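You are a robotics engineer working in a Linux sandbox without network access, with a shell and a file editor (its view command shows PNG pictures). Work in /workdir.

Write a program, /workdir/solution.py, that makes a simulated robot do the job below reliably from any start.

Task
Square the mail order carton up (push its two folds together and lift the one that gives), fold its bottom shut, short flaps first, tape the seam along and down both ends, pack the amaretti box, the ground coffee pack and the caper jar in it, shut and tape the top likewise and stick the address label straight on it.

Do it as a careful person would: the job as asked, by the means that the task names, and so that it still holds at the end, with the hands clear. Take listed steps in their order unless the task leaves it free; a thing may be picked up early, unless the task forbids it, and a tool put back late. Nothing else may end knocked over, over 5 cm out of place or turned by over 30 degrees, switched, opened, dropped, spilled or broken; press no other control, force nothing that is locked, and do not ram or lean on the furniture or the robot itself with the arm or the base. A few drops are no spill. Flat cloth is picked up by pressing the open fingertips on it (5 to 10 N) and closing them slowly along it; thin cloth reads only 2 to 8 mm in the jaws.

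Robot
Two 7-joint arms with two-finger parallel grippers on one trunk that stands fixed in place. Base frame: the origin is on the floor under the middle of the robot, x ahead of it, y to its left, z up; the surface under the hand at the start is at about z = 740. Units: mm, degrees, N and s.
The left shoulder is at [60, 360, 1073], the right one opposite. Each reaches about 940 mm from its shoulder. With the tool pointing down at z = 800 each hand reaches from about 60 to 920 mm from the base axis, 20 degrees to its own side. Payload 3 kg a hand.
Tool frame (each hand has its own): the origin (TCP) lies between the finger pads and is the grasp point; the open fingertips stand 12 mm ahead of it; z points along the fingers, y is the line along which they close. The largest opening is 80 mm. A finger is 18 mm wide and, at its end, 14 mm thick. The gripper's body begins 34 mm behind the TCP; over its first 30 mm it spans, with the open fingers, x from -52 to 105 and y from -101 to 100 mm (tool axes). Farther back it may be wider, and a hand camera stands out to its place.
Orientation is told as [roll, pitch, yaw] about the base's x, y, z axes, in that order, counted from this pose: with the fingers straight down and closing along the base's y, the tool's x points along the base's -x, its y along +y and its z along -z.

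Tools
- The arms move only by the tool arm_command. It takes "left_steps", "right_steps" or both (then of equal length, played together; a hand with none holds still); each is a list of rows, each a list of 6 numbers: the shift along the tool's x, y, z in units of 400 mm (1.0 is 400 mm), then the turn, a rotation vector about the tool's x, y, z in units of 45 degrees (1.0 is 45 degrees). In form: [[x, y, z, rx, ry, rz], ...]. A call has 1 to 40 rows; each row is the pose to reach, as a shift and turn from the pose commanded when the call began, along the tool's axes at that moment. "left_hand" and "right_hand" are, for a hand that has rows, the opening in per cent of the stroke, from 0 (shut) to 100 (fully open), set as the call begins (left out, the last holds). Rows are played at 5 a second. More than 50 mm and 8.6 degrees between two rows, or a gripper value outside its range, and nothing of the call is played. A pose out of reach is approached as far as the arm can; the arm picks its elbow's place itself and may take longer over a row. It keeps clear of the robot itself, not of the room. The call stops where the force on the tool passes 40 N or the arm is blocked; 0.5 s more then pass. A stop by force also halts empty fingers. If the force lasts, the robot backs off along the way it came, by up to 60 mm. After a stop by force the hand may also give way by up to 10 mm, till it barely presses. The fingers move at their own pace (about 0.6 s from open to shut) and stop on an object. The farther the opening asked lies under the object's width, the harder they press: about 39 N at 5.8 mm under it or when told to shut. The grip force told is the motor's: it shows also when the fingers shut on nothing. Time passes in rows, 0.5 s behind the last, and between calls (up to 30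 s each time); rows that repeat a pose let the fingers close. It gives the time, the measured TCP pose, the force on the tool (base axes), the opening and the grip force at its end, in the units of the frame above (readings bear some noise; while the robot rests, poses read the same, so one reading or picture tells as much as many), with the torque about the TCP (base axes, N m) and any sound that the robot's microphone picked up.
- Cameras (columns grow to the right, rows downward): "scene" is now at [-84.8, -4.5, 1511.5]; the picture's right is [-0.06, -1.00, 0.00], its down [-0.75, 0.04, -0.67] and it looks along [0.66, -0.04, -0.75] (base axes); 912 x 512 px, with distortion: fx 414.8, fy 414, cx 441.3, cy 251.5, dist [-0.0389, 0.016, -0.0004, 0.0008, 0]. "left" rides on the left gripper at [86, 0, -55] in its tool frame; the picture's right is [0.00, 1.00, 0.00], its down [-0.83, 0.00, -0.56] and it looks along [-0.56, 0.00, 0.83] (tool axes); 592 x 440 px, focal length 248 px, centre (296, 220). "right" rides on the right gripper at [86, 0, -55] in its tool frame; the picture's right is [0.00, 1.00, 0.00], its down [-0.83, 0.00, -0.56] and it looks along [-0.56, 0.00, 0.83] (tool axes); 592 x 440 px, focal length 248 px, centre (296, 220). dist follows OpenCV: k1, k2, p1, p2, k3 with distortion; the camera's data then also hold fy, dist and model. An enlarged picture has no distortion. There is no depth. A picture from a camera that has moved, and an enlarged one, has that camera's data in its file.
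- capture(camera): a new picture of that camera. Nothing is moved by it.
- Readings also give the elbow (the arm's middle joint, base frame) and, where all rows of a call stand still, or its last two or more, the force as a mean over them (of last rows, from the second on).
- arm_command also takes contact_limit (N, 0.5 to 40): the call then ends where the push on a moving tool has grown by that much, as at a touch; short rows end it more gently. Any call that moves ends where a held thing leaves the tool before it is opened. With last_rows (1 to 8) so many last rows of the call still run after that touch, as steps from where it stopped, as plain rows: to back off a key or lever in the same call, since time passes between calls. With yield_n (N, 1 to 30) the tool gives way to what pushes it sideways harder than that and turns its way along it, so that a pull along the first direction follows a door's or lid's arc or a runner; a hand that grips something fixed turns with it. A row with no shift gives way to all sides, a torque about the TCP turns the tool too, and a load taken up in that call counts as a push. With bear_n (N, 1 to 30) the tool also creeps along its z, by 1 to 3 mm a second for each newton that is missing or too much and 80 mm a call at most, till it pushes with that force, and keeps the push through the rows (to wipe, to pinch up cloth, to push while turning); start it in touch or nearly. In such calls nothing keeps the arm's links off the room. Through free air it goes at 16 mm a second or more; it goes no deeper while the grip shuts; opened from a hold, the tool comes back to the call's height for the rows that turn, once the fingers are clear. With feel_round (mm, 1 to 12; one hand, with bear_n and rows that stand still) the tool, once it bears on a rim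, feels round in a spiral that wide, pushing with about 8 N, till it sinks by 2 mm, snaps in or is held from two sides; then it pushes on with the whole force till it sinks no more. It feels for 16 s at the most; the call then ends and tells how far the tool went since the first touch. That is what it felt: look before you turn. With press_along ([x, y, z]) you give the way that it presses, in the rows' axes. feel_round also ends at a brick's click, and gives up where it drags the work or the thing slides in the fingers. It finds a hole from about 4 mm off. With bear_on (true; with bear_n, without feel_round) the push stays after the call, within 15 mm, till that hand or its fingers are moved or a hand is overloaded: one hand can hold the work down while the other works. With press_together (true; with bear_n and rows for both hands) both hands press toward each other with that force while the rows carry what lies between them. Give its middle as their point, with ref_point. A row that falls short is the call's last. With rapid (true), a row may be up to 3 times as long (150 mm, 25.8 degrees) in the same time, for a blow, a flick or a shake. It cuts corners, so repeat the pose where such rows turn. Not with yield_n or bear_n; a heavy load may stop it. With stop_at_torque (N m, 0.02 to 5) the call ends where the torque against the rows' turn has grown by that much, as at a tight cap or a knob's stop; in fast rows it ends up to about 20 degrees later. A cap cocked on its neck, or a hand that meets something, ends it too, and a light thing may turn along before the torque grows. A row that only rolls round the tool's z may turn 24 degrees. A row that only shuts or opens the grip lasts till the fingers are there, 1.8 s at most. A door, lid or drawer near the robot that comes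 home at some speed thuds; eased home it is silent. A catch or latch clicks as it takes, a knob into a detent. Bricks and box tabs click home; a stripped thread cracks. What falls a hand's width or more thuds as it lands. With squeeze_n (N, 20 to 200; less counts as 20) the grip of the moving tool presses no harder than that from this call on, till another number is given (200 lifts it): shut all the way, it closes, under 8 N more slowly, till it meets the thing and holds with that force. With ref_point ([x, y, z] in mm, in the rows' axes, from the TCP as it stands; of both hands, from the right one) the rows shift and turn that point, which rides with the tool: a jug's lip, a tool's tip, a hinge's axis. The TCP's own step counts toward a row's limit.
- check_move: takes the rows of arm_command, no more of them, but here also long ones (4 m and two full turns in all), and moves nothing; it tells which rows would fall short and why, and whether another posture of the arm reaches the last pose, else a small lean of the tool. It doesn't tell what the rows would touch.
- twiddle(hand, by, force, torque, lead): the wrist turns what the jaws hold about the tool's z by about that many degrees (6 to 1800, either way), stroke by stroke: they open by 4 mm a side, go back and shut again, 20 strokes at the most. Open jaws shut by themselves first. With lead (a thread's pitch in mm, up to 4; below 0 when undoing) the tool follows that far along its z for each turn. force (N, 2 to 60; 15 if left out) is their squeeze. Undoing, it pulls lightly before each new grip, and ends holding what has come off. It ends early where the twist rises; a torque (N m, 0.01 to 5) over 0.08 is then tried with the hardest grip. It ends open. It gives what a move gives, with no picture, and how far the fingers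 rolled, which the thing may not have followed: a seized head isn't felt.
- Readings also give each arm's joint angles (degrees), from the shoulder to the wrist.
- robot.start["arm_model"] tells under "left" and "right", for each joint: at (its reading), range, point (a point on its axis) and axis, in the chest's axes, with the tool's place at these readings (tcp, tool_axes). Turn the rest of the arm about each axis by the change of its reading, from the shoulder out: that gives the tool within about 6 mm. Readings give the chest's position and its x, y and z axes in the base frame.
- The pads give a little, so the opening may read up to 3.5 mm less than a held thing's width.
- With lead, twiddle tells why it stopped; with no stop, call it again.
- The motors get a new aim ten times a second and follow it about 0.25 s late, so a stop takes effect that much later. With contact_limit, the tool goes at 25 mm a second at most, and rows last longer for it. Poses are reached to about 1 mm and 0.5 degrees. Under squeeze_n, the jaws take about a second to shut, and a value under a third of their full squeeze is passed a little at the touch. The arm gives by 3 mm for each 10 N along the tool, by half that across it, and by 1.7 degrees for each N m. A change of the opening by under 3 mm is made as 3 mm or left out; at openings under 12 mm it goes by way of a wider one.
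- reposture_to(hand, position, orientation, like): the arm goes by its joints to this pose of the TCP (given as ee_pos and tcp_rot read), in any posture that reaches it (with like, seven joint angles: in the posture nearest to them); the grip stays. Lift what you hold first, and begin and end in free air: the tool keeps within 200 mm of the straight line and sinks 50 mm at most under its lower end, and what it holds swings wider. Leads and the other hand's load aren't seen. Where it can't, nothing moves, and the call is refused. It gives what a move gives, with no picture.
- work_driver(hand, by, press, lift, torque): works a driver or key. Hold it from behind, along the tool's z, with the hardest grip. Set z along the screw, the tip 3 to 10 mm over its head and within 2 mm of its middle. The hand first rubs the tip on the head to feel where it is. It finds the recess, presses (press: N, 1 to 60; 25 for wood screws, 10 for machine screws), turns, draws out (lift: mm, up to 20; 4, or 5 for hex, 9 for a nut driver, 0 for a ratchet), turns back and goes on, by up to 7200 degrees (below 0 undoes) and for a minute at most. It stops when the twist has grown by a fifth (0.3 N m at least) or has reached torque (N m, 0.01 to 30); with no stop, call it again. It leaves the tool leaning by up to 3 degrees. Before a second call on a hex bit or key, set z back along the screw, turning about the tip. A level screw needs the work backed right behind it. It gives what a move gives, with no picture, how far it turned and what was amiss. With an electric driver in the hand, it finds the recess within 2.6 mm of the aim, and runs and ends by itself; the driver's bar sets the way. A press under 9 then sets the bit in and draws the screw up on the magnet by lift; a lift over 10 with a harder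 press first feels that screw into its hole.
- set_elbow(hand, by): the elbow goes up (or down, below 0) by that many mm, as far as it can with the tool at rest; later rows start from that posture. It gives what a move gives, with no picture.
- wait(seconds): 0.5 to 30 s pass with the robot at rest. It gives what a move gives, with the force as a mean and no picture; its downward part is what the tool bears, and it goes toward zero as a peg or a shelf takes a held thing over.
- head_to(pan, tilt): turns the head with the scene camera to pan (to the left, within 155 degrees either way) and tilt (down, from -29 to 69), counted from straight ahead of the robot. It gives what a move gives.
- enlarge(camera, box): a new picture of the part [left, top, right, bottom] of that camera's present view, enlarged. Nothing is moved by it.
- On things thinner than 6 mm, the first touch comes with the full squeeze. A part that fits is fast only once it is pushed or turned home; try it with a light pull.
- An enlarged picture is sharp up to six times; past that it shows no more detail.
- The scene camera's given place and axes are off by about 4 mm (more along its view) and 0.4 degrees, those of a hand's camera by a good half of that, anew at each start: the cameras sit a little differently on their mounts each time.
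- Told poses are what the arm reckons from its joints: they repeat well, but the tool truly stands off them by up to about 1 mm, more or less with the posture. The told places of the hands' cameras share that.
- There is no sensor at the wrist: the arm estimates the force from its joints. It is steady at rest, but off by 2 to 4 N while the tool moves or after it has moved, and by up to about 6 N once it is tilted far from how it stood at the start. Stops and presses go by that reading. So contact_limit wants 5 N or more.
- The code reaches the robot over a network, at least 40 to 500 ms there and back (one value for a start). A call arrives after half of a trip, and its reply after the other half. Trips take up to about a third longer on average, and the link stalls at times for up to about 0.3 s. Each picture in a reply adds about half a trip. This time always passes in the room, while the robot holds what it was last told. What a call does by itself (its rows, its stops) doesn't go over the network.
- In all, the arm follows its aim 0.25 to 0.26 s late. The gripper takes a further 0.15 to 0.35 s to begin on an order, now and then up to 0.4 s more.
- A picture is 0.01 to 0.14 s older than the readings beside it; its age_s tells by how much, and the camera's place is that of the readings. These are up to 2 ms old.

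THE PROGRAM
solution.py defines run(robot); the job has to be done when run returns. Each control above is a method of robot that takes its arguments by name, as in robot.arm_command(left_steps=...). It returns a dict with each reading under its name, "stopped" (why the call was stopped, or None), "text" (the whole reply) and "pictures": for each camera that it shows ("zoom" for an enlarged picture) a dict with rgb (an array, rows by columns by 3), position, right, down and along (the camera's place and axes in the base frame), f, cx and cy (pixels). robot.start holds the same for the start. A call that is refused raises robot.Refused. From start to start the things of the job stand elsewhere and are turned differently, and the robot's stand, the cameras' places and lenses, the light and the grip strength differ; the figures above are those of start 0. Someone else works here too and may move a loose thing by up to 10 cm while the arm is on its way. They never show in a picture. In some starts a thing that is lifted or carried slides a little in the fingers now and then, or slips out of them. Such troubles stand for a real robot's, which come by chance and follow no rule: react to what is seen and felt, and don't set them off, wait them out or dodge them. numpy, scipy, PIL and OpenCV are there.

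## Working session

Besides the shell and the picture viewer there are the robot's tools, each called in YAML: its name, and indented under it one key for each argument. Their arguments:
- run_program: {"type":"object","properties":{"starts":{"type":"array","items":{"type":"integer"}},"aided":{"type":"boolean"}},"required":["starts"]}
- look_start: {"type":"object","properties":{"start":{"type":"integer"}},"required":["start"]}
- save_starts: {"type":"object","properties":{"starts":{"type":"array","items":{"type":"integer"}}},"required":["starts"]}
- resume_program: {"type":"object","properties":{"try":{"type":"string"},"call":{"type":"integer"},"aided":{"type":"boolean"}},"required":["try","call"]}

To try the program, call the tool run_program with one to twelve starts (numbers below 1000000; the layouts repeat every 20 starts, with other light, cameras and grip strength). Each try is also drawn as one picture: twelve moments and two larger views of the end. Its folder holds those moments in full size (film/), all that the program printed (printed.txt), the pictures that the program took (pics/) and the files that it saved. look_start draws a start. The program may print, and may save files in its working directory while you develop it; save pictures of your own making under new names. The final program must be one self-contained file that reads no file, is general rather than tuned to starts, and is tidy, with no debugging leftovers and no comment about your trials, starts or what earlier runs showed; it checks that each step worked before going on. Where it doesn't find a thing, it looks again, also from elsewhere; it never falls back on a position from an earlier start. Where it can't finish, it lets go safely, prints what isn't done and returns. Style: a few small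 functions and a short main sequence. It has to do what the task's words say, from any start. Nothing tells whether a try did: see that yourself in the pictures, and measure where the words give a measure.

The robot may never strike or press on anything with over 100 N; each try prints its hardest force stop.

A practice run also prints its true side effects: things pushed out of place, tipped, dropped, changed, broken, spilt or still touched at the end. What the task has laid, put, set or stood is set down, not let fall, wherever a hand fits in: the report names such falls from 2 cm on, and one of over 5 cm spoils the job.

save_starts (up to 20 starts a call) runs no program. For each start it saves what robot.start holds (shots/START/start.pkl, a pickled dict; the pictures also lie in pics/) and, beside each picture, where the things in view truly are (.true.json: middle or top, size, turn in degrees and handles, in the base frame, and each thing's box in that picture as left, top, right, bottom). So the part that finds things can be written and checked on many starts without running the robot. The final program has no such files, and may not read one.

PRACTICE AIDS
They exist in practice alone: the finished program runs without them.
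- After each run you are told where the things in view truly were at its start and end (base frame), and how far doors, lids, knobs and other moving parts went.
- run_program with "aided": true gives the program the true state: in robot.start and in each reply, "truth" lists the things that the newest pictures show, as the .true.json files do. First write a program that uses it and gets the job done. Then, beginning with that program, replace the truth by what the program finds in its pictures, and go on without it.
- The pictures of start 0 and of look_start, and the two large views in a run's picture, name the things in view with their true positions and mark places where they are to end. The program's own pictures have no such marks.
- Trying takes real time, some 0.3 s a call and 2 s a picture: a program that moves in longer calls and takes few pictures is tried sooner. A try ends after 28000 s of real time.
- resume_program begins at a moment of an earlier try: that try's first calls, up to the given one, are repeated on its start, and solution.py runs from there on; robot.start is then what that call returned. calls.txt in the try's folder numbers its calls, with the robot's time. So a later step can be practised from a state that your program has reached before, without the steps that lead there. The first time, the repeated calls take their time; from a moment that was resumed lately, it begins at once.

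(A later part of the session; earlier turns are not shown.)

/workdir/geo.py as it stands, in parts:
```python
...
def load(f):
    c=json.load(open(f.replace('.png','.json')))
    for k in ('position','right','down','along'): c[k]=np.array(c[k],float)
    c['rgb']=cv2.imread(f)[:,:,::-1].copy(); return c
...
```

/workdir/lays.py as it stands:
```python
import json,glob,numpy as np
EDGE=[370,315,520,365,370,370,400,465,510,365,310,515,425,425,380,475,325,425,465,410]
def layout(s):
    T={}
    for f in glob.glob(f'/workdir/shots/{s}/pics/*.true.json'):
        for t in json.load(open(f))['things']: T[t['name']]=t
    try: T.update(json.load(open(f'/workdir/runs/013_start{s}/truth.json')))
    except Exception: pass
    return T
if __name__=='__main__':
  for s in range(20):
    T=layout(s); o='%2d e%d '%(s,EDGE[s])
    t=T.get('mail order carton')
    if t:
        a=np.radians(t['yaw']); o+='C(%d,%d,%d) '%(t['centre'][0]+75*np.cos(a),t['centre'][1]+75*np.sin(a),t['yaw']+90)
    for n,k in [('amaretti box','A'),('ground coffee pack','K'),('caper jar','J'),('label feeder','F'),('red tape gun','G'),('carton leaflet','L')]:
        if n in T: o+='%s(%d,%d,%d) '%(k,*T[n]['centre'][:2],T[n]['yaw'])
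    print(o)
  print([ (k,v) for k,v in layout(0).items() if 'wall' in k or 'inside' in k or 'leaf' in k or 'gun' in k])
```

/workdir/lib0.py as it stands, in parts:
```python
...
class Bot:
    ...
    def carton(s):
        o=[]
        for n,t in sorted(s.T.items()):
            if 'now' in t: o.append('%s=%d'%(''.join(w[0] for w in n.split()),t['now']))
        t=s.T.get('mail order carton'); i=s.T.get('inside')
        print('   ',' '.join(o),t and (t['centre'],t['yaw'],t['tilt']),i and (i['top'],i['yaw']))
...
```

View /workdir/v/m.png

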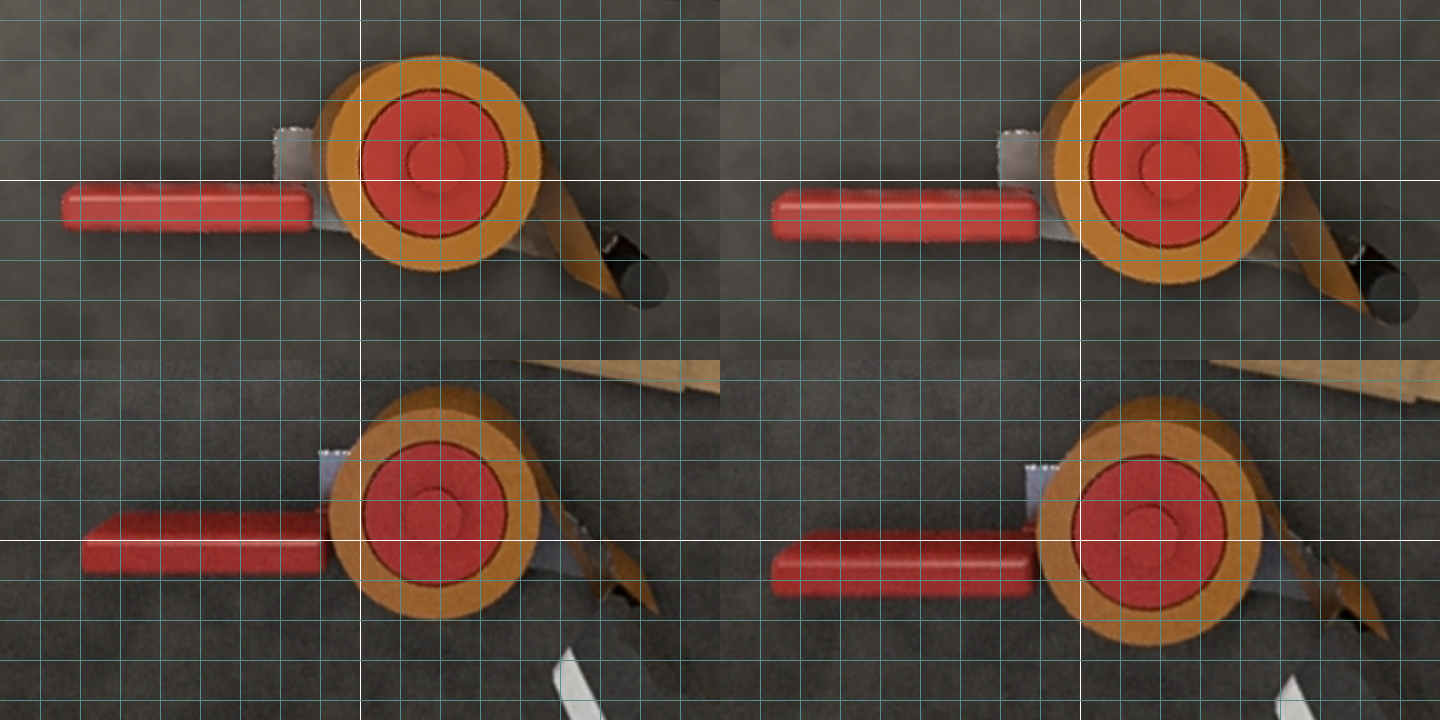

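```bash
mkdir -p /workdir/src && cd /workdir && cat > src/a_geometry.py <<'E'
"""Sets up a mail order carton, packs it, tapes it and labels it. Lengths are in mm, angles in degrees."""
from dataclasses import dataclass

import cv2
import numpy as np
from scipy.spatial.transform import Rotation

X, Y, Z = np.eye(3)
LEFT, RIGHT = "left", "right"
SIDE = {LEFT: 1, RIGHT: -1}
DOWN = np.diag([-1.0, 1.0, -1.0])  # tool axes with the fingers down, closing along y
TABLE = 740
TIP = 12  # from the TCP to the fingertips

# The carton: half its length and width between the creases, its walls' and flaps' height.
LENGTH, WIDTH, WALL, FLAP = 112, 76.5, 112, 75
GOODS = {  # colour, size
    "amaretti box": ("red", (100, 52, 50)),
    "ground coffee pack": ("green", (90, 48, 45)),
    "caper jar": ("gold", (52, 52, 60)),
}


class Trouble(Exception):
    """A step did not go as it should."""


def require(condition, complaint):
    if not condition:
        raise Trouble(complaint)


# ---------------------------------------------------------------- geometry

def sin(angle):
    return np.sin(np.radians(angle))


def cos(angle):
    return np.cos(np.radians(angle))


def wrap(angle, period=360, around=0):
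    return (angle - around + period / 2) % period - period / 2 + around


def turn(axis, angle):
    return Rotation.from_rotvec(np.multiply(axis, angle), degrees=True).as_matrix()


def rotvec(matrix):
    return Rotation.from_matrix(matrix).as_rotvec(degrees=True)


def distance(a, b):
    return np.linalg.norm(np.subtract(a, b), axis=-1)


@dataclass(frozen=True)
class Place:
    """A point of the table and a heading; its own coordinates are along, across (to the left) and up."""
    x: float
    y: float
    yaw: float = 0.0

    @property
    def xy(self):
        return np.array([self.x, self.y])

    @property
    def axes(self):
        c, s = cos(self.yaw), sin(self.yaw)
        return np.array([[c, -s, 0], [s, c, 0], [0, 0, 1]])

    def world(self, points):
        return np.asarray(points) @ self.axes.T + (self.x, self.y, TABLE)

    def local(self, points):
        return (np.asarray(points) - (self.x, self.y, TABLE)) @ self.axes

    def moved(self, along=0, across=0, yaw=0):
        return Place(*self.world((along, across, 0))[:2], self.yaw + yaw)

    def pose(self, along, across, up, yaw=0, roll=0, pitch=0):
        """The tool pose here: fingers down, turned by yaw, then leaned about this place's own axes."""
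        return self.world((along, across, up)), self.axes @ turn(Y, pitch) @ turn(X, roll) @ turn(Z, yaw) @ DOWN


def offset(pose, shift=(0, 0, 0), tool=(0, 0, 0)):
    """The pose shifted along the base's axes and along its own."""
    return pose[0] + shift + pose[1] @ tool, pose[1]


def block(along, across, up):
    """The points of a lattice; with two values each, the corners of a block."""
    return np.array([(a, b, c) for a in along for b in across for c in up], float)


def disc(radius, up, along=0, across=0):
    return np.array([(along + radius * cos(a), across + radius * sin(a), z) for a in range(0, 360, 15) for z in up])


def gap(points, place, along, across):
    """How far the nearest of the points lies outside a rectangle of that place (below 0: inside)."""
    low, high = np.transpose([along, across])
    out = np.abs(place.local(points)[:, :2] - (low + high) / 2) - (high - low) / 2
    return (np.linalg.norm(np.maximum(out, 0), axis=1) + np.minimum(out.max(axis=1), 0)).min()


# ---------------------------------------------------------------- shapes, each a list of convex parts

def carton_shape(shear=90, lower=(0, 0), upper=(0, 0), base=FLAP):
    """The upright carton. lower and upper tell how far its (short, long) flaps are folded in."""
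    slant = np.array([cos(shear), sin(shear), 0])
    parts = []
    for side in (1, -1):
        short = side * LENGTH * X, (WIDTH - 1) * slant, side * np.cross(slant, Z)
        long = side * WIDTH * slant, (LENGTH - 1) * X, side * Y
        for kind, (middle, half, out) in enumerate((short, long)):
            def sheet(start, reach, half=half, middle=middle, out=out):
                return np.array([middle + start + i * half + j * reach + k * out
                                 for i in (-1, 1) for j in (0, 1) for k in (-1.7, 1.7)])
            sunk = 4 * (kind == 0)
            parts.append(sheet(base * Z, WALL * Z))
            for fold, way, level in ((lower[kind], -1, base + sunk), (upper[kind], 1, base + WALL - sunk)):
                parts.append(sheet(level * Z, FLAP * (way * cos(fold) * Z - sin(fold) * out)))
    return parts


def lying_shape(shear):
    """The carton on its front wall; the bottom flaps point across, the left fold lies ahead."""
    rest = np.array([0, -FLAP - WALL / 2, WIDTH * sin(shear) + 3.5])
    return [part @ turn(X, 90) + rest for part in carton_shape(shear)]


def good_shape(name):
    length, width, height = GOODS[name][1]
    if name == "caper jar":
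        return [disc(width / 2, (height - 10, height))]  # its lid
    return [block((-length / 2, length / 2), (-width / 2, width / 2), (0, height))]


GUN_SHAPE = [disc(36, [56], 37, 10), block((-153, -22), (-27, -6), (3, 37))]  # its red hub and handle
LABEL_SHAPE = [block((-57, 57), (-38, 38), [75])]
E
cat > src/b_vision.py <<'E'


# ---------------------------------------------------------------- vision

COLOURS = {  # ranges of log(red/green), log(blue/green) and log(brightness), each against the table's grey
    "card": ((0.08, 0.29), (-0.52, -0.15), (-9, 9)),
    "red": ((0.55, 9), (-0.45, 9), (-9, 9)),
    "green": ((-9, -0.13), (-0.6, 0.1), (-9, 9)),
    "gold": ((0.08, 0.36), (-9, -0.52), (-9, 9)),
    "white": ((-0.12, 0.12), (-0.2, 0.15), (0.72, 9)),
    "table": ((-0.08, 0.08), (-0.1, 0.1), (-0.7, 0.6)),
}
FINGER_ROW = 280  # in a hand's picture, the fingers show below this row


class Picture:
    """A camera's picture with its colour cast taken out."""

    def __init__(self, data):
        self.origin = np.array(data["position"], float)
        self.axes = np.array([data["right"], data["down"], data["along"]], float)
        self.lens = np.array([[data["f"], 0, data["cx"]], [0, data.get("fy") or data["f"], data["cy"]], [0, 0, 1]])
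        rgb = np.ascontiguousarray(data["rgb"][:, :, :3])
        if data.get("dist") is not None:
            rgb = cv2.undistort(rgb, self.lens, np.array(data["dist"], float))
        red, green, blue = np.moveaxis(np.log(cv2.GaussianBlur(rgb.astype(np.float32), (0, 0), 0.8) + 4), 2, 0)
        tones = np.dstack([red - green, blue - green, green])
        samples = tones[::4, ::4].reshape(-1, 3)
        samples = samples[(samples[:, 2] > 3.3) & (samples[:, 2] < 4.8)]
        grey = np.array([0.05, -0.05, 4.2])
        for radius in (0.2, 0.12, 0.08, 0.05):
            near = samples[distance(samples[:, :2], grey[:2]) < radius]
            grey = np.median(near, axis=0) if len(near) else grey
        self.tones = tones - grey
        self.open = np.ones(green.shape, bool)

    def mask(self, colour):
        low, high = np.transpose(COLOURS[colour])
        return ((self.tones > low) & (self.tones < high)).all(axis=2)

    def pixels(self, points):
        seen = (points - self.origin) @ self.axes.T @ self.lens.T
        return seen[:, :2] / np.maximum(seen[:, 2:], 20)

    def points(self, pixels, up):
        """Where these pixels lie, if that is so high over the table."""
        rays = np.c_[pixels, np.ones(len(pixels))] @ np.linalg.inv(self.lens).T @ self.axes
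        return self.origin + rays * ((TABLE + up - self.origin[2]) / np.minimum(rays[:, 2:], -0.05))

    def draw(self, parts, place):
        canvas = np.zeros(self.open.shape, np.uint8)
        for part in parts:
            corners = np.round(self.pixels(place.world(part)) * 16).astype(np.int32)
            cv2.fillConvexPoly(canvas, cv2.convexHull(corners), 1, shift=4)
        return canvas

    def blobs(self, colour, bridge=3):
        """The convex outlines of the patches of a colour, largest first."""
        mask = cv2.morphologyEx(self.mask(colour).astype(np.uint8), cv2.MORPH_OPEN, np.ones((2, 2)))
        mask = cv2.morphologyEx(mask, cv2.MORPH_CLOSE, np.ones((bridge, bridge)))
        outlines = cv2.findContours(mask, cv2.RETR_EXTERNAL, cv2.CHAIN_APPROX_NONE)[0]
        return sorted((cv2.convexHull(o)[:, 0] for o in outlines if len(o) > 12), key=cv2.contourArea, reverse=True)

    def footprint(self, outline, up):
        """The place, length and width of the least rectangle round an outline at that height."""
        (x, y), (length, width), yaw = cv2.minAreaRect(self.points(outline, up)[:, :2].astype(np.float32))
        if width > length:
            length, width, yaw = width, length, yaw + 90
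        return Place(x, y, wrap(yaw, 180)), length, width

    def filled(self, outlines):
        canvas = np.zeros(self.open.shape, np.uint8)
        for outline in outlines:
            cv2.fillConvexPoly(canvas, outline, 1)
        return canvas > 0

    def fit(self, mask, shape, place, angles=(), step=8.0):
        """Shifts, turns and folds shape(*angles) till it covers the mask best. Gives place, angles and the match."""
        gain = cv2.GaussianBlur(np.where(mask, 1, -1).astype(np.float32), (0, 0), 1.5) * self.open

        def drawn(values):
            return self.draw(shape(*values[3:]), Place(*values[:3]))

        def score(values):
            return gain[drawn(values) > 0].sum()

        values = np.array([place.x, place.y, place.yaw, *angles], float)
        best = score(values)
        moves = np.diag([1, 1] + [0.6] * (len(values) - 2))
        while step > 0.2:
            before = best
            for move in (*moves, *-moves):
                while (trial := score(values + step * move)) > best:
                    values, best = values + step * move, trial
            step = step if best > before else step / 2
        inside = drawn(values)
        near = (cv2.dilate(inside, np.ones((15, 15))) > 0) & self.open
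        match = (mask & (inside > 0))[near].sum() / max((mask | (inside > 0))[near].sum(), 1)
        return Place(*values[:3]), values[3:], match


def find_block(picture, colour, parts, wanted):
    """The place of a one-coloured convex thing, among the patches that wanted(place) accepts; or None."""
    found = []
    low, high = parts[0].min(axis=0), parts[0].max(axis=0)
    for outline in picture.blobs(colour, bridge=7 if len(picture.open) < 500 else 3)[:12]:
        place, length, width = picture.footprint(outline, (low[2] + high[2]) / 2)
        if wanted(place) and 0.7 < length / (high - low)[0] < 1.9 and 0.7 < width / (high - low)[1] < 2.6:
            mask = picture.filled([outline])
            found += [picture.fit(mask, lambda: parts, place.moved(yaw=yaw)) for yaw in (0, 60, -60)]
    place, _, match = max(found, key=lambda fit: fit[2], default=(None, None, 0))
    return Place(place.x, place.y, wrap(place.yaw, 180)) if match > 0.72 else None


def find_good(picture, name, wanted):
    return find_block(picture, GOODS[name][0], good_shape(name), wanted)


def find_label(picture, wanted):
    return find_block(picture, "white", LABEL_SHAPE, wanted)


def find_gun(picture, wanted):
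    found = []
    outlines = [o for o in picture.blobs("red")[:12] if wanted(picture.footprint(o, 30)[0])]
    for outline in outlines:
        hub, length, width = picture.footprint(outline, 56)
        if 55 < width and length < 95:
            for yaw in range(-60, 61, 30):
                guess = Place(hub.x, hub.y, yaw).moved(-37, -10)
                found.append(picture.fit(picture.filled(outlines), lambda: GUN_SHAPE, guess))
    place, _, match = max(found, key=lambda fit: fit[2], default=(None, None, 0))
    return place if match > 0.72 else None


def find_flat_carton(picture, wanted):
    for outline in picture.blobs("card", bridge=5)[:8]:
        place, length, width = picture.footprint(outline, 8)
        if wanted(place) and abs(length - 375) < 50 and abs(width - 262) < 50:
            place = Place(place.x, place.y, wrap(place.yaw, 180, 80))
            place, _, match = picture.fit(picture.mask("card"), lambda: lying_shape(2), place)
            if match > 0.8:
                return place
    return None


def find_table(picture):
    """The x of the table's front edge and the y of its left one."""
    xs, ys = np.arange(200, 1100, 4), np.arange(-700, 700, 4)
    pixels = picture.pixels(block(xs, ys, [TABLE])).astype(np.float32).reshape(len(xs), len(ys), 2)
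    top = cv2.remap(picture.mask("table").astype(np.uint8), pixels, None, cv2.INTER_NEAREST)
    _, patches, sizes, _ = cv2.connectedComponentsWithStats(cv2.morphologyEx(top, cv2.MORPH_OPEN, np.ones((5, 5))))
    top = patches == 1 + sizes[1:, cv2.CC_STAT_AREA].argmax()
    front = np.median(xs[top[:, abs(ys) < 300].argmax(axis=0)])
    return front + 10, np.median(ys[::-1][top[abs(xs - front - 200) < 150, ::-1].argmax(axis=1)]) - 10


def find_leaflet(picture, front):
    """Points along the foot of the leaflet that leans at the back of the table."""
    for outline in picture.blobs("white", bridge=5)[:8]:
        points = picture.points(outline, 0)
        if points[:, 0].min() > front + 250 and -600 < points[:, 1].mean() < 100:
            corners = picture.points(cv2.approxPolyDP(outline, 8, True)[:, 0], 0)
            ends = corners[np.argsort(corners[:, 0])[:2]]
            if distance(*ends) > 300:
                return np.linspace(*ends, 20)
    return np.array([[front + 390, y, TABLE] for y in range(-500, 100, 30)])
E
cat > tv1.py <<'E'
import glob,json,time,sys
exec(open('src/a_geometry.py').read()+open('src/b_vision.py').read())
from geo import load
from lays import *
def err(p,t,off=0,dy=0,per=180):
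    if p is None: return '   MISSING    '
    if t is None: return '     (seen)   '
    q=Place(*t['centre'][:2],t['yaw']).moved(off)
    return '%5.1f%5.1f%5.1f'%(p.x-q.x,p.y-q.y,wrap(p.yaw-q.yaw-dy,per))
for s in range(10):
    T=layout(s); P=Picture(load(f'runs/013_start{s}/pics/003_scene.png')); t0=time.time()
    front,left=find_table(P)
    on=lambda p: front<p.x<front+600 and -950<p.y<left
    c=find_flat_carton(P,on)
    o='%d f%4d l%4d C%s'%(s,front-EDGE[s],left,err(c,T.get('mail order carton'),75))
    for n in GOODS: o+=' |'+err(find_good(P,n,lambda p:on(p) and p.y>c.y),T[n],per=1 if 'jar' in n else 180)
    o+=' |L'+err(find_label(P,on),T['address label'],dy=90)+' |G'+err(find_gun(P,lambda p:on(p) and p.y<c.y),T['red tape gun'])
    f=find_leaflet(P,front); t=T.get('carton leaflet')
    print(o,f[[0,-1],:2].round().tolist(),t and (t['centre'][0]-96),'%.1fs'%(time.time()-t0))
for s in range(10):
    T=layout(s); o='%d'%s
    def near(n): return lambda p: distance(p.xy,T[n]['centre'][:2])<170
    P=Picture(load(f'runs/013_start{s}/pics/005_left.png')); P.open[FINGER_ROW:]=0
    for n in GOODS: o+=' |'+err(find_good(P,n,near(n)),T[n],per=1 if 'jar' in n else 180)
    o+=' |L'+err(find_label(P,near('address label')),T['address label'],dy=90)
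    P=Picture(load(f'runs/013_start{s}/pics/006_right.png')); P.open[FINGER_ROW:]=0
    o+=' |G'+err(find_gun(P,near('red tape gun')),T['red tape gun'])
    P=Picture(load(f'runs/013_start{s}/pics/009_right.png')); P.open[FINGER_ROW:]=0
    o+=' |C'+err(find_flat_carton(P,lambda p:True),T.get('mail order carton'),75)
    print(o)
E
python3 tv1.py
```

```text
0 f   4 l 470 C     (seen)    | -3.3  0.2  0.1 |  0.1  1.7  1.9 |   MISSING     |L  1.1 -0.8  1.6 |G -0.7 -0.8  3.2 [[845.0, -433.0], [898.0, -18.0]] 863.0 0.5s
1 f   3 l 318 C-10.6  6.2  0.9 |-13.5 -0.0  2.7 |-11.8  2.1  2.8 |   MISSING     |L-15.6 -0.1  2.1 |G-15.6 13.9  5.6 [[770.0, -491.0], [792.0, -83.0]] 792.0 0.5s
2 f  -6 l 510 C -3.8  5.8  1.2 |-13.4 -2.7  0.9 | -7.8 -0.2 -0.8 |   MISSING     |L   MISSING     |G   MISSING     [[822.0, 222.0], [927.0, -235.0]] None 0.4s
3 f   1 l 418 C -6.4  3.3 -0.0 | -9.2  1.4  3.2 | -8.6  0.7 -0.4 |   MISSING     |L-10.7 -0.1 -0.9 |G-10.6  7.0  2.8 [[756.0, -500.0], [756.0, 70.0]] 858.0 0.5s
4 f   0 l 426 C -0.5  9.3  1.2 | -5.6  6.5 -0.7 | -3.9  4.0 -4.1 |   MISSING     |L -5.9  6.3 -1.1 |G -5.2  9.3  5.0 [[853.0, -401.0], [881.0, 15.0]] 866.0 0.5s
5 f   8 l 526 C  7.3  4.9 -0.6 |  3.6  3.2  0.0 |  3.3  2.6  0.3 |   MISSING     |L  6.5  4.8  1.4 |G  3.1 -0.9  2.9 [[768.0, -500.0], [768.0, 70.0]] 777.0 0.5s
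6 f  -2 l 422 C-25.0 17.4  0.3 |-27.3  8.7 -2.6 |-24.9  4.5  2.0 |   MISSING     |L-35.3  7.7  0.6 |G-36.1 23.4  3.7 [[749.0, -82.0], [761.0, -490.0]] 780.0 0.5s
7 f   9 l 422 C  2.8  6.8  0.6 | -1.3  2.5 -0.5 | -3.2  4.5 -0.6 |   MISSING     |L   MISSING     |G   MISSING     [[815.0, 13.0], [938.0, -433.0]] 921.0 0.3s
8 f   0 l 410 C -4.7  0.4  0.3 |-11.0 -3.2  2.4 |-14.0 -6.2 -0.3 |   MISSING     |L   MISSING     |G -3.1 -0.3  3.3 [[1010.0, 11.0], [1048.0, -400.0]] None 0.4s
9 f   5 l 466 C -4.3 -0.6 -0.0 | -7.0 -2.6  1.3 | -3.4 -1.7 -1.1 |   MISSING     |L -7.9 -4.2  1.2 |G -7.3 -1.1  3.2 [[838.0, -420.0], [841.0, -6.0]] 843.0 0.5s
0 |  3.0 -2.7 -3.9 |  0.6 -1.8  0.8 |   MISSING     |L  0.9 -0.5  0.2 |G  2.2 -1.0  0.5 |C     (seen)   
1 |  0.5  2.8 -0.2 | -0.5  1.8 -0.2 |   MISSING     |L -1.1  1.7 -0.1 |G -0.7  2.4  1.8 |C  2.0  0.8 -0.6
2 |  0.8  2.9  1.6 |  1.9  2.1  0.5 |   MISSING     |L   MISSING     |G   MISSING     |C -0.5 -4.0  0.8
3 |   MISSING     |  2.5  3.0  0.3 |   MISSING     |L  0.2  2.9  0.1 |G  7.3  3.3  2.8 |C -1.7  1.1 -0.3
4 |  5.6  0.5 -1.0 |  3.4  3.2 -0.5 |   MISSING     |L  2.9  1.1  0.2 |G  1.1  1.2  1.1 |C  1.2  1.6 -0.2
5 | -4.1  2.0 -2.2 |   MISSING     |   MISSING     |L -3.2  3.1  0.6 |G -1.0  0.4 -0.5 |C -1.4  0.4 -0.1
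6 | -1.3 -2.0  3.2 | -0.4 -2.9  0.6 |  3.9 -3.6 -0.0 |L   MISSING     |G  5.1  1.7  2.3 |C -2.5 -1.2 -0.1
7 |  2.2  1.7 -2.3 |  2.9  0.2 -1.3 |   MISSING     |L   MISSING     |G  6.1 -5.6 -0.9 |C  0.7 -1.0  0.7
8 |  3.6  1.9  6.2 |  0.5  0.2 -0.1 |   MISSING     |L   MISSING     |G   MISSING     |C -4.3  0.3  0.6
9 |   MISSING     |   MISSING     |   MISSING     |L  2.1  3.1 -0.1 |G  1.3  0.1  0.7 |C -1.1  0.3 -0.2
```

```bash
cd /workdir && cat > cls.py <<'E'
exec(open('/workdir/src/a_geometry.py').read()+open('/workdir/src/b_vision.py').read())
from geo import load
COL={'table':(70,70,70),'card':(200,160,100),'red':(255,0,0),'green':(0,200,0),'gold':(255,255,0),'white':(255,255,255)}
def classes(P):
    im=np.zeros(P.open.shape+(3,),np.uint8); im[:]=(0,0,120)
    for k,c in COL.items(): im[P.mask(k)]=c
    return im
E
python3 - <<'E'
exec(open('/workdir/cls.py').read())
rows=[]
for s,f,b in [(2,'003_scene',(280,90,580,290)),(7,'003_scene',(310,90,610,290)),(3,'003_scene',(290,90,590,290)),(4,'005_left',(150,80,450,280))]:
    c=load(f'/workdir/runs/013_start{s}/pics/{f}.png'); P=Picture(c)
    rows.append(np.vstack([cv2.resize(i[b[1]:b[3],b[0]:b[2]],None,fx=1.6,fy=1.6) for i in (c['rgb'],classes(P))]))
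cv2.imwrite('/workdir/v/m.png',np.hstack(rows)[:,:,::-1])
E
```

```text
(no output)
```

View /workdir/v/m.png

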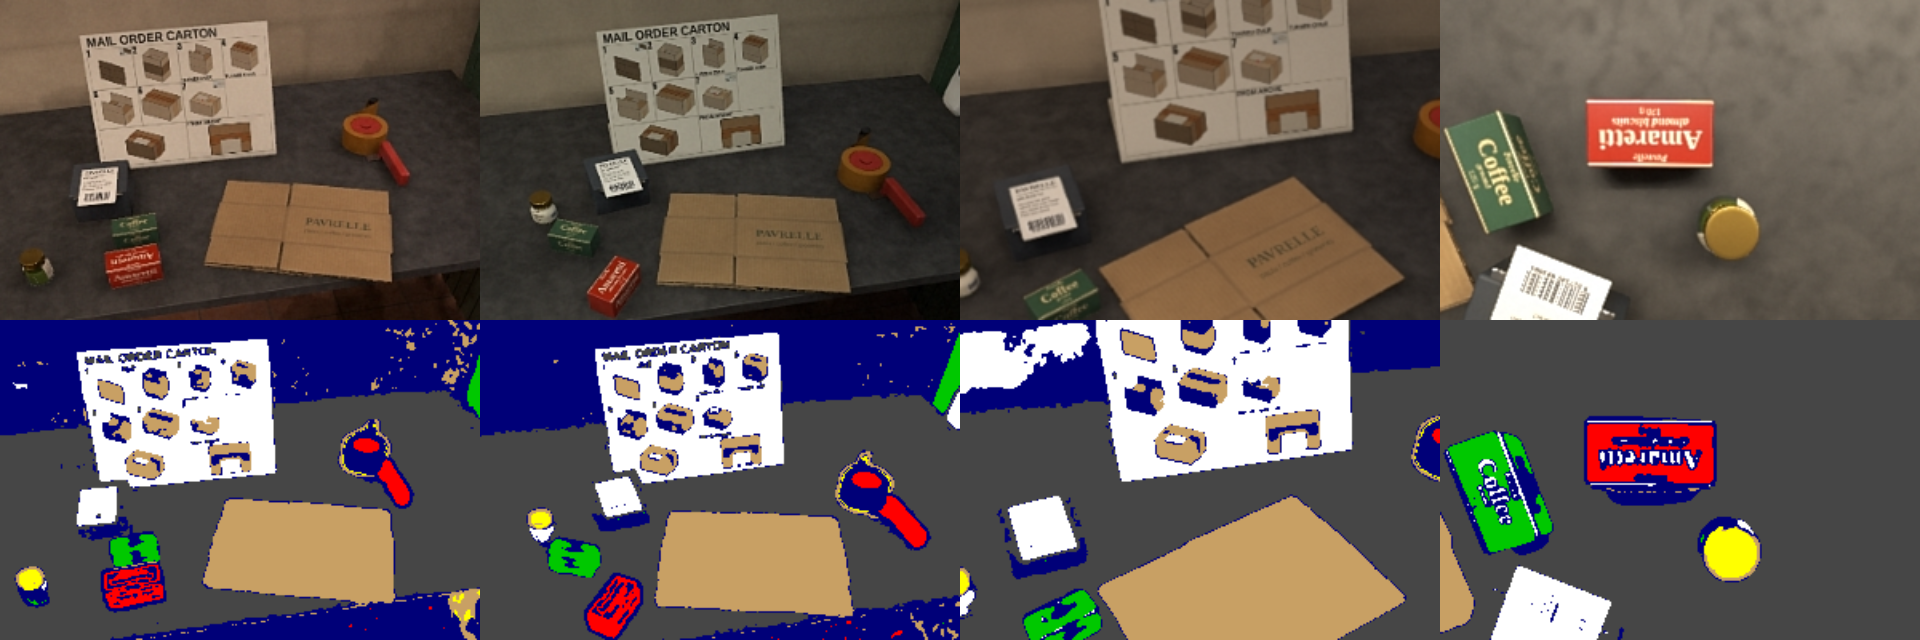

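```bash
cd /workdir && python3 - <<'E'
exec(open('/workdir/cls.py').read())
from lays import *
import glob
# lid radius / handle extents fitted as free parameters
R=[];H=[];U=[]
for s in range(10):
    T=layout(s)
    for f in ('005_left','009_right'):
        P=Picture(load(f'runs/013_start{s}/pics/{f}.png')); P.open[FINGER_ROW:]=0
        p=Place(*T['caper jar']['centre'][:2])
        q,a,m=P.fit(P.mask('gold'),lambda r,h:[disc(r,(60-h/3,60))],p,(21,25),step=4)
        if m>.7: R.append([*a,m,q.x-p.x,q.y-p.y])
    P=Picture(load(f'runs/013_start{s}/pics/006_right.png')); P.open[FINGER_ROW:]=0
    t=T['red tape gun']; p=Place(*t['centre'][:2],t['yaw'])
    q,a,m=P.fit(P.mask('red'),lambda r:[disc(r,[56],37,10)],p,(36,),step=2); 
    hub=p.local(q.world((37,10,0)))[:2]
    q,b,m2=P.fit(P.mask('red'),lambda w,z0,z1:[block((-153,-22),(-16-w,-16+w),(z0,z1))],p,(11,5,37),step=2)
    print(s,t['centre'],'hub',hub.round(1),a.round(1),round(m,2),'handle',p.local(q.world((-87,-16,0)))[:2].round(1),round(q.yaw-p.yaw,1),b.round(1),round(m2,2))
np.set_printoptions(precision=2); print(np.array(R))
E
```

```text
0 [632.0, -575.0, 769.0] hub [36.   8.6] [35.1] 0.99 handle [-87.4 -20. ] 1.1 [10.   7.7 34.6] 0.93
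1 [566.0, -731.0, 769.0] hub [36.7 13.5] [35.1] 0.98 handle [-86.9 -16.5] 0.3 [ 9.8 12.  37.6] 0.92
2 [905.0, -477.0, 769.0] hub [37. 10.] [36.] 0.0 handle [-87. -16.] 0.0 [11.  5. 37.] 0.0
3 [771.0, -620.0, 769.0] hub [37. 10.] [36.] 0.0 handle [-82.3 -18.4] 2.4 [ 9.2  3.8 37. ] 0.95
4 [611.0, -570.0, 769.0] hub [36.7 11.2] [35.2] 0.99 handle [-86.8 -17.9] 0.9 [ 9.6  6.3 38.2] 0.94
5 [624.0, -469.0, 769.0] hub [33.   8.6] [34.8] 0.99 handle [-89.  -15.9] 0.0 [ 9.8 12.8 34. ] 0.96
6 [756.0, -617.0, 769.0] hub [37. 10.] [36.] 0.0 handle [-84.3 -19.5] 2.2 [ 9.8  7.7 36.6] 0.92
7 [740.0, -589.0, 769.0] hub [37. 10.] [36.] 0.0 handle [-83.8 -19.9] 2.2 [ 9.8 11.1 43.5] 0.95
8 [752.0, -619.0, 769.0] hub [37. 10.] [36.] 0.0 handle [-84.8 -18.2] 1.0 [10.8 11.7 37.8] 0.96
9 [634.0, -566.0, 769.0] hub [37.1  9.5] [36.] 0.98 handle [-86.5 -18.2] 0.7 [ 9.8 10.2 38.6] 0.95
[[18.9  43.9   0.9  -1.   -3.  ]
 [19.05 45.4   0.94 -0.25 -4.  ]
 [19.5  26.8   0.94 -0.5   0.75]
 [19.2  31.    0.94  2.   -2.75]
 [19.8  25.    0.93 -4.    1.5 ]
 [19.35 42.85  0.9  -2.   -2.5 ]
 [23.4  29.8   0.96  0.   -4.  ]
 [22.5  34.6   0.89 -4.    0.  ]
 [18.6  37.6   0.9   0.    0.  ]
 [19.2  22.    0.93  1.75  1.  ]]
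```

```bash
cd /workdir && for r in 028 030; do echo == $r; awk '/^def run/{f=1} f' runs/${r}_start9/solution.py | head -40; cut -c1-170 runs/${r}_start9/printed.txt | grep -v '^    ' | head -40; done; echo; cut -c1-190 runs/039_start9/printed.txt | head -50
```

```text
== 028
def run(robot):
    b=Bot(robot)
    def look(tag='',box=None):
        b.st(tag); b.snap('scene',(390,150,540,290)); g=b.T['red tape gun']; print('   T',b.last['right_ft_torque'],g['centre'],g['yaw'],b.T['inside']['top'],b.T['inside']['yaw'])
    c=V(624,-127,929.3)
    b.cmd[Rr]=gunpose(c+(-80,0,10),15)
    R=frame((0,-0.64,-.77),X)
    b.go(L,c+(30,90,60),R,hand=80); b.go(L,c+(30,60,25),step=10); b.go(L,c+(30,60,8),step=2)
    b.path(right=[gunpose(c+(l,0,z),t) for l,z,t in [(-110,10,12),(-116,8,12),(-120,3,12),(-121,-3,12),(-121,-9,15)]],step=4); look('round')
    b.path(right=[gunpose(c+(l,0,z),t) for l,z,t in [(-121,-13,25),(-121,-18,35),(-121,-25,44)]],step=4,ang=3); look('tilt')
    b.go(Rr,*gunpose(c+(-121,0,-50),44),step=5); look('down')
    b.by(Rr,(-10,0,0),step=4); look('off')
    b.by(Rr,(-30,-100,60),step=10); look('off')
[4] round t=253.1 l p[654.4 -67.5 943.4] r[  0. -40. -90.] F[-1.2  1.8 12.3] o79.8 | r p[ 489.7 -127.  1102.3] r[90. 76.  0.] F[-5.1  1.3 -5.8] o22.2
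   T [0.02, 0.71, -0.54] [516.0, -127.0, 1067.0] 0.0 [624.0, -127.0, 921.0] 0.0
[6] tilt t=259.3 l p[654.6 -67.4 943.4] r[  0. -40. -90.] F[-0.9  1.4 12. ] o79.8 | r p[ 402.7 -127.4 1056.8] r[90. 47. -0.] F[-4.1  1.  -5.6] o22.2
   T [0.02, 0.52, -0.5] [443.0, -127.0, 1038.0] 0.0 [625.0, -127.0, 921.0] 0.0
[8] down t=261.1 l p[654.6 -67.4 943.4] r[  0. -40. -90.] F[-1.4  1.8 12.7] o79.8 | r p[ 402.9 -127.6 1031.5] r[90. 47. -0.] F[-5.2  1.2 -4.4] o22.2
   T [-0.12, 0.51, -0.53] [443.0, -127.0, 1013.0] 0.0 [625.0, -127.0, 921.0] 0.0
[10] off t=262.4 l p[654.6 -67.4 943.4] r[  0. -40. -90.] F[-1.   1.8 12.2] o79.8 | r p[ 393.2 -127.1 1032.3] r[90. 46. -0.] F[-2.6  0.9 -4.6] o22.2
   T [-0.07, 0.2, -0.48] [433.0, -127.0, 1014.0] 0.0 [625.0, -127.0, 921.0] 0.0
[12] off t=265.9 l p[654.6 -67.4 943.4] r[  0. -40. -90.] F[-1.5  2.6 12.5] o79.8 | r p[ 363.1 -226.9 1092.2] r[90. 46. -0.] F[-2.7  2.8 -6.2] o22.2
   T [-0.07, 0.34, -0.51] [403.0, -227.0, 1074.0] 0.0 [625.0, -127.0, 921.0] 0.0
== 030
def run(robot):
    b=Bot(robot)
    def look(tag='',box=None):
        b.st(tag,[Rr]); b.snap('scene',(390,150,540,290)); g=b.T['red tape gun']; print('   T',b.last['right_ft_torque'],g['centre'],g['yaw'],b.T['inside']['top'],b.T['inside']['yaw'])
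    c=V(624,-127,929.3)
    b.cmd[Rr]=gunpose(c+(-121,0,-9),15)
    b.path(right=[gunpose(c+(l,0,z),t) for l,z,t in [(-118,-9,15),(-118,-13,25),(-117.5,-18,35),(-117,-25,44)]],step=4,ang=3); look('tilt')
    b.go(Rr,*gunpose(c+(-117,0,-50),44),step=5); look('down')
    for t in (36,30,24):
        a=np.radians(t); d=max(12,25*np.cos(a)-13*np.sin(a))
        b.go(Rr,*gunpose(c+(-105-d,0,-50),t),step=4,ang=2); look('t%d'%t)
    b.by(Rr,(-20,0,0),step=4); look('off')
    b.by(Rr,(-10,-70,20),step=10); look('off')
[1] tilt t=259.5 r p[ 405.6 -127.2 1057.6] r[90. 47.  0.] F[-8.6 -0.3 -1.2] o22.5
   T [0.03, 0.67, -0.61] [445.0, -127.0, 1038.0] 0.0 [625.0, -127.0, 921.0] 0.0
[3] down t=261.3 r p[ 406.2 -127.2 1031.8] r[90. 47.  0.] F[-6.   1.6 -6. ] o22.2
   T [-0.01, 0.6, -0.41] [446.0, -127.0, 1013.0] 0.0 [628.0, -126.0, 921.0] 1.0
[5] t36 t=263.6 r p[ 426.9 -127.1 1044.5] r[89. 56.  0.] F[-9.9  2.1 -3.8] o22.2
   T [-0.11, 0.85, -0.64] [464.0, -127.0, 1020.0] 0.0 [628.0, -126.0, 921.0] 1.0
[7] t30 t=265.4 r p[ 441.4 -126.9 1053.4] r[90. 62.  1.] F[-15.4   2.1   1.5] o22.2
   T [-0.09, 0.98, -0.65] [475.0, -126.0, 1025.0] 0.0 [628.0, -126.0, 921.0] 1.0
[9] t24 t=267.2 r p[ 457.5 -126.2 1060.1] r[90. 68.  1.] F[-14.5   1.7   4.9] o22.5
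   T [-0.07, 0.91, -0.65] [487.0, -126.0, 1028.0] 1.0 [628.0, -126.0, 921.0] 1.0
[11] off t=269.0 r p[ 440.5 -127.  1057.7] r[90. 66.  0.] F[-2.1 -0.2 -3.8] o22.5
   T [-0.1, 0.25, -0.45] [471.0, -127.0, 1026.0] 0.0 [628.0, -126.0, 921.0] 1.0
[13] off t=271.4 r p[ 429.9 -196.9 1078.1] r[90. 66.  0.] F[-1.   1.8 -4. ] o22.5
   T [-0.18, 0.26, -0.27] [461.0, -197.0, 1047.0] 0.0 [628.0, -126.0, 921.0] 1.0

[2] holder out t=473.6 l p[628.  -69.5 959.6] r[  0.   0. -89.] F[-0.8  0.4  0.4] o0.0 | r p[ 629.2 -181.9  900. ] r[ -0. -40.  91.] F[-0.5 -0.2  2.9] o80.1
    bbf=90 btf=-55 bw=90 fbf=90 ftf=40 lbf=89 ltf=86 lw=89 rbf=89 rtf=85 rw=89 ([633.0, -202.0, 797.0], -179.0, 90) ([632.0, -125.0, 748.0], -179.0)
[4] A85 t=476.2 l p[627.9 -69.8 959.5] r[  0.   0. -89.] F[-0.9  0.4  0.6] o0.0 | r p[ 629.  -166.2  875.3] r[ -0. -40.  91.] F[-0.5 -2.6  5.4] o80.1
    bbf=90 btf=-55 bw=90 fbf=90 ftf=81 lbf=89 ltf=89 lw=89 rbf=89 rtf=89 rw=89 ([633.0, -202.0, 797.0], -179.0, 90) ([632.0, -125.0, 748.0], -179.0)
[8] B t=488.9 l p[628.7 -83.  874.3] r[ -0. -40. -89.] F[-0.2  5.6  6.1] o80.1 | r p[ 629.1 -165.2  874.1] r[ -0. -40.  91.] F[-2.4 -2.4  4.6] o79.8
    bbf=90 btf=82 bw=90 fbf=90 ftf=83 lbf=89 ltf=89 lw=89 rbf=89 rtf=89 rw=89 ([633.0, -201.0, 797.0], -179.0, 90) ([632.0, -125.0, 748.0], -179.0)
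[12] free t=493.6 l p[627.   13.3 978.5] r[  0. -40. -89.] F[-0.2  0.4 -0.5] o80.1 | r p[ 630.1 -261.6  978.5] r[  0. -40.  91.] F[-2.1  2.9 -1.6] o80.1
    bbf=90 btf=32 bw=90 fbf=90 ftf=36 lbf=89 ltf=85 lw=89 rbf=89 rtf=85 rw=89 ([633.0, -201.0, 797.0], -179.0, 90) ([632.0, -125.0, 748.0], -179.0)
[28] hold t=519.5 l p[ 563.2 -126.7  871.5] r[-0. -0.  1.] F[-5.9  5.1 17.8] o35.1 | r p[ 597.3 -589.1 1029.4] r[ 0. -0. 10.] F[-0.6  1.6 -4.5] o21.9
    bbf=90 btf=86 bw=90 fbf=90 ftf=82 lbf=89 ltf=89 lw=89 rbf=89 rtf=89 rw=89 ([625.0, -189.0, 797.0], 176.0, 90) ([630.0, -113.0, 748.0], 176.0)
[31] near t=526.3 l p[ 563.2 -126.8  870.6] r[-1. -0.  1.] F[-4.2  4.6 16. ] o35.1 | r p[ 792.6 -122.6  989.8] r[ 35.  90. -54.] F[-1.9 -0.7 -5.2] o21.9
    bbf=90 btf=87 bw=90 fbf=90 ftf=83 lbf=89 ltf=89 lw=89 rbf=89 rtf=89 rw=89 ([625.0, -189.0, 797.0], 176.0, 90) ([630.0, -113.0, 748.0], 176.0)
[34] l124 t=528.6 r p[ 788.8 -121.9  990. ] r[ 57.  90. -32.] F[-0.4 -0.5 -5.4] o21.9
[36] l121 t=530.8 r p[ 786.3 -122.8  990.1] r[ 76.  89. -13.] F[ 0.6 -0.1 -5.2] o21.9
[38] l119 t=532.7 r p[ 785.  -123.1  990.1] r[ 79.  89. -10.] F[ 1.7  0.4 -5.4] o21.9
[41] top t=542.1 l p[ 562.9 -126.8  866.7] r[-0. -0.  1.] F[ 1.4 -1.3  6.1] o33.6 | r p[ 702.6 -123.2 1051.7] r[90. 80.  1.] F[-1.3  1.9  4.2] o22.2
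    bbf=90 btf=90 bw=90 fbf=90 ftf=90 lbf=89 ltf=90 lw=89 rbf=89 rtf=90 rw=89 ([626.0, -193.0, 797.0], 177.0, 90) ([629.0, -116.0, 748.0], 177.0)
[45] top2 t=553.8 l p[561.9  43.3 953. ] r[ 0. -0.  1.] F[-1.   0.2  0.5] o80.1 | r p[ 536.9 -126.4 1050.9] r[89. 75.  0.] F[-0.2  1.1  4.9] o21.9
    bbf=90 btf=90 bw=90 fbf=90 ftf=90 lbf=89 ltf=90 lw=89 rbf=89 rtf=90 rw=89 ([626.0, -193.0, 797.0], 177.0, 90) ([629.0, -116.0, 748.0], 177.0)
[50] round t=564.9 l p[661.4 -63.9 869.5] r[  0. -40. -89.] F[-2.7  3.2 16.6] o80.1 | r p[ 496.9 -126.9 1028.1] r[89. 77.  1.] F[-6.2 -0.4 -5.3] o22.2
    bbf=90 btf=90 bw=90 fbf=90 ftf=90 lbf=89 ltf=90 lw=89 rbf=89 rtf=90 rw=89 ([626.0, -193.0, 797.0], 177.0, 90) ([629.0, -116.0, 748.0], 177.0)
[53] down t=572.7 l p[664.4 -63.2 869.4] r[  0. -40. -88.] F[ 3.   1.4 15.9] o79.5 | r p[ 410.9 -128.7  957.4] r[90. 48.  1.] F[-7.2 -0.1 -2.1] o22.2
    bbf=90 btf=90 bw=90 fbf=90 ftf=90 lbf=89 ltf=90 lw=89 rbf=89 rtf=90 rw=89 ([631.0, -192.0, 797.0], 178.0, 90) ([633.0, -116.0, 748.0], 178.0)
[55] t36 t=574.9 r p[ 431.8 -128.3  969.7] r[90. 56.  1.] F[-8.3  1.4 -2.9] o22.2
[56] t30 t=576.5 r p[ 445.9 -127.6  978.1] r[89. 62.  1.] F[-11.9   1.1   3.3] o22.2
[57] t24 t=578.1 r p[ 462.  -127.1  985.3] r[90. 68.  2.] F[-12.7   0.5   8.4] o22.8
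[59] off t=582.0 l p[664.4 -63.2 869.4] r[  0. -40. -88.] F[ 2.8  2.3 16.1] o79.5 | r p[ 435.6 -198.8 1002.9] r[90. 66.  1.] F[-4.2  2.3 -4.3] o22.8
    bbf=90 btf=90 bw=90 fbf=90 ftf=90 lbf=89 ltf=90 lw=89 rbf=89 rtf=90 rw=89 ([631.0, -192.0, 797.0], 178.0, 90) ([633.0, -116.0, 748.0], 178.0)
[69] end t=598.9 l p[660.8  55.1 951.8] r[  0. -39. -89.] F[-0.7 -0.2 -0.4] o80.1 | r p[ 597.6 -588.9 1029.5] r[-0.  0. 10.] F[-2.1 -0.1  0.1] o51.9
    bbf=90 btf=90 bw=90 fbf=90 ftf=90 lbf=89 ltf=90 lw=89 rbf=89 rtf=90 rw=89 ([629.0, -190.0, 797.0], 178.0, 90) ([631.0, -114.0, 748.0], 178.0)
```

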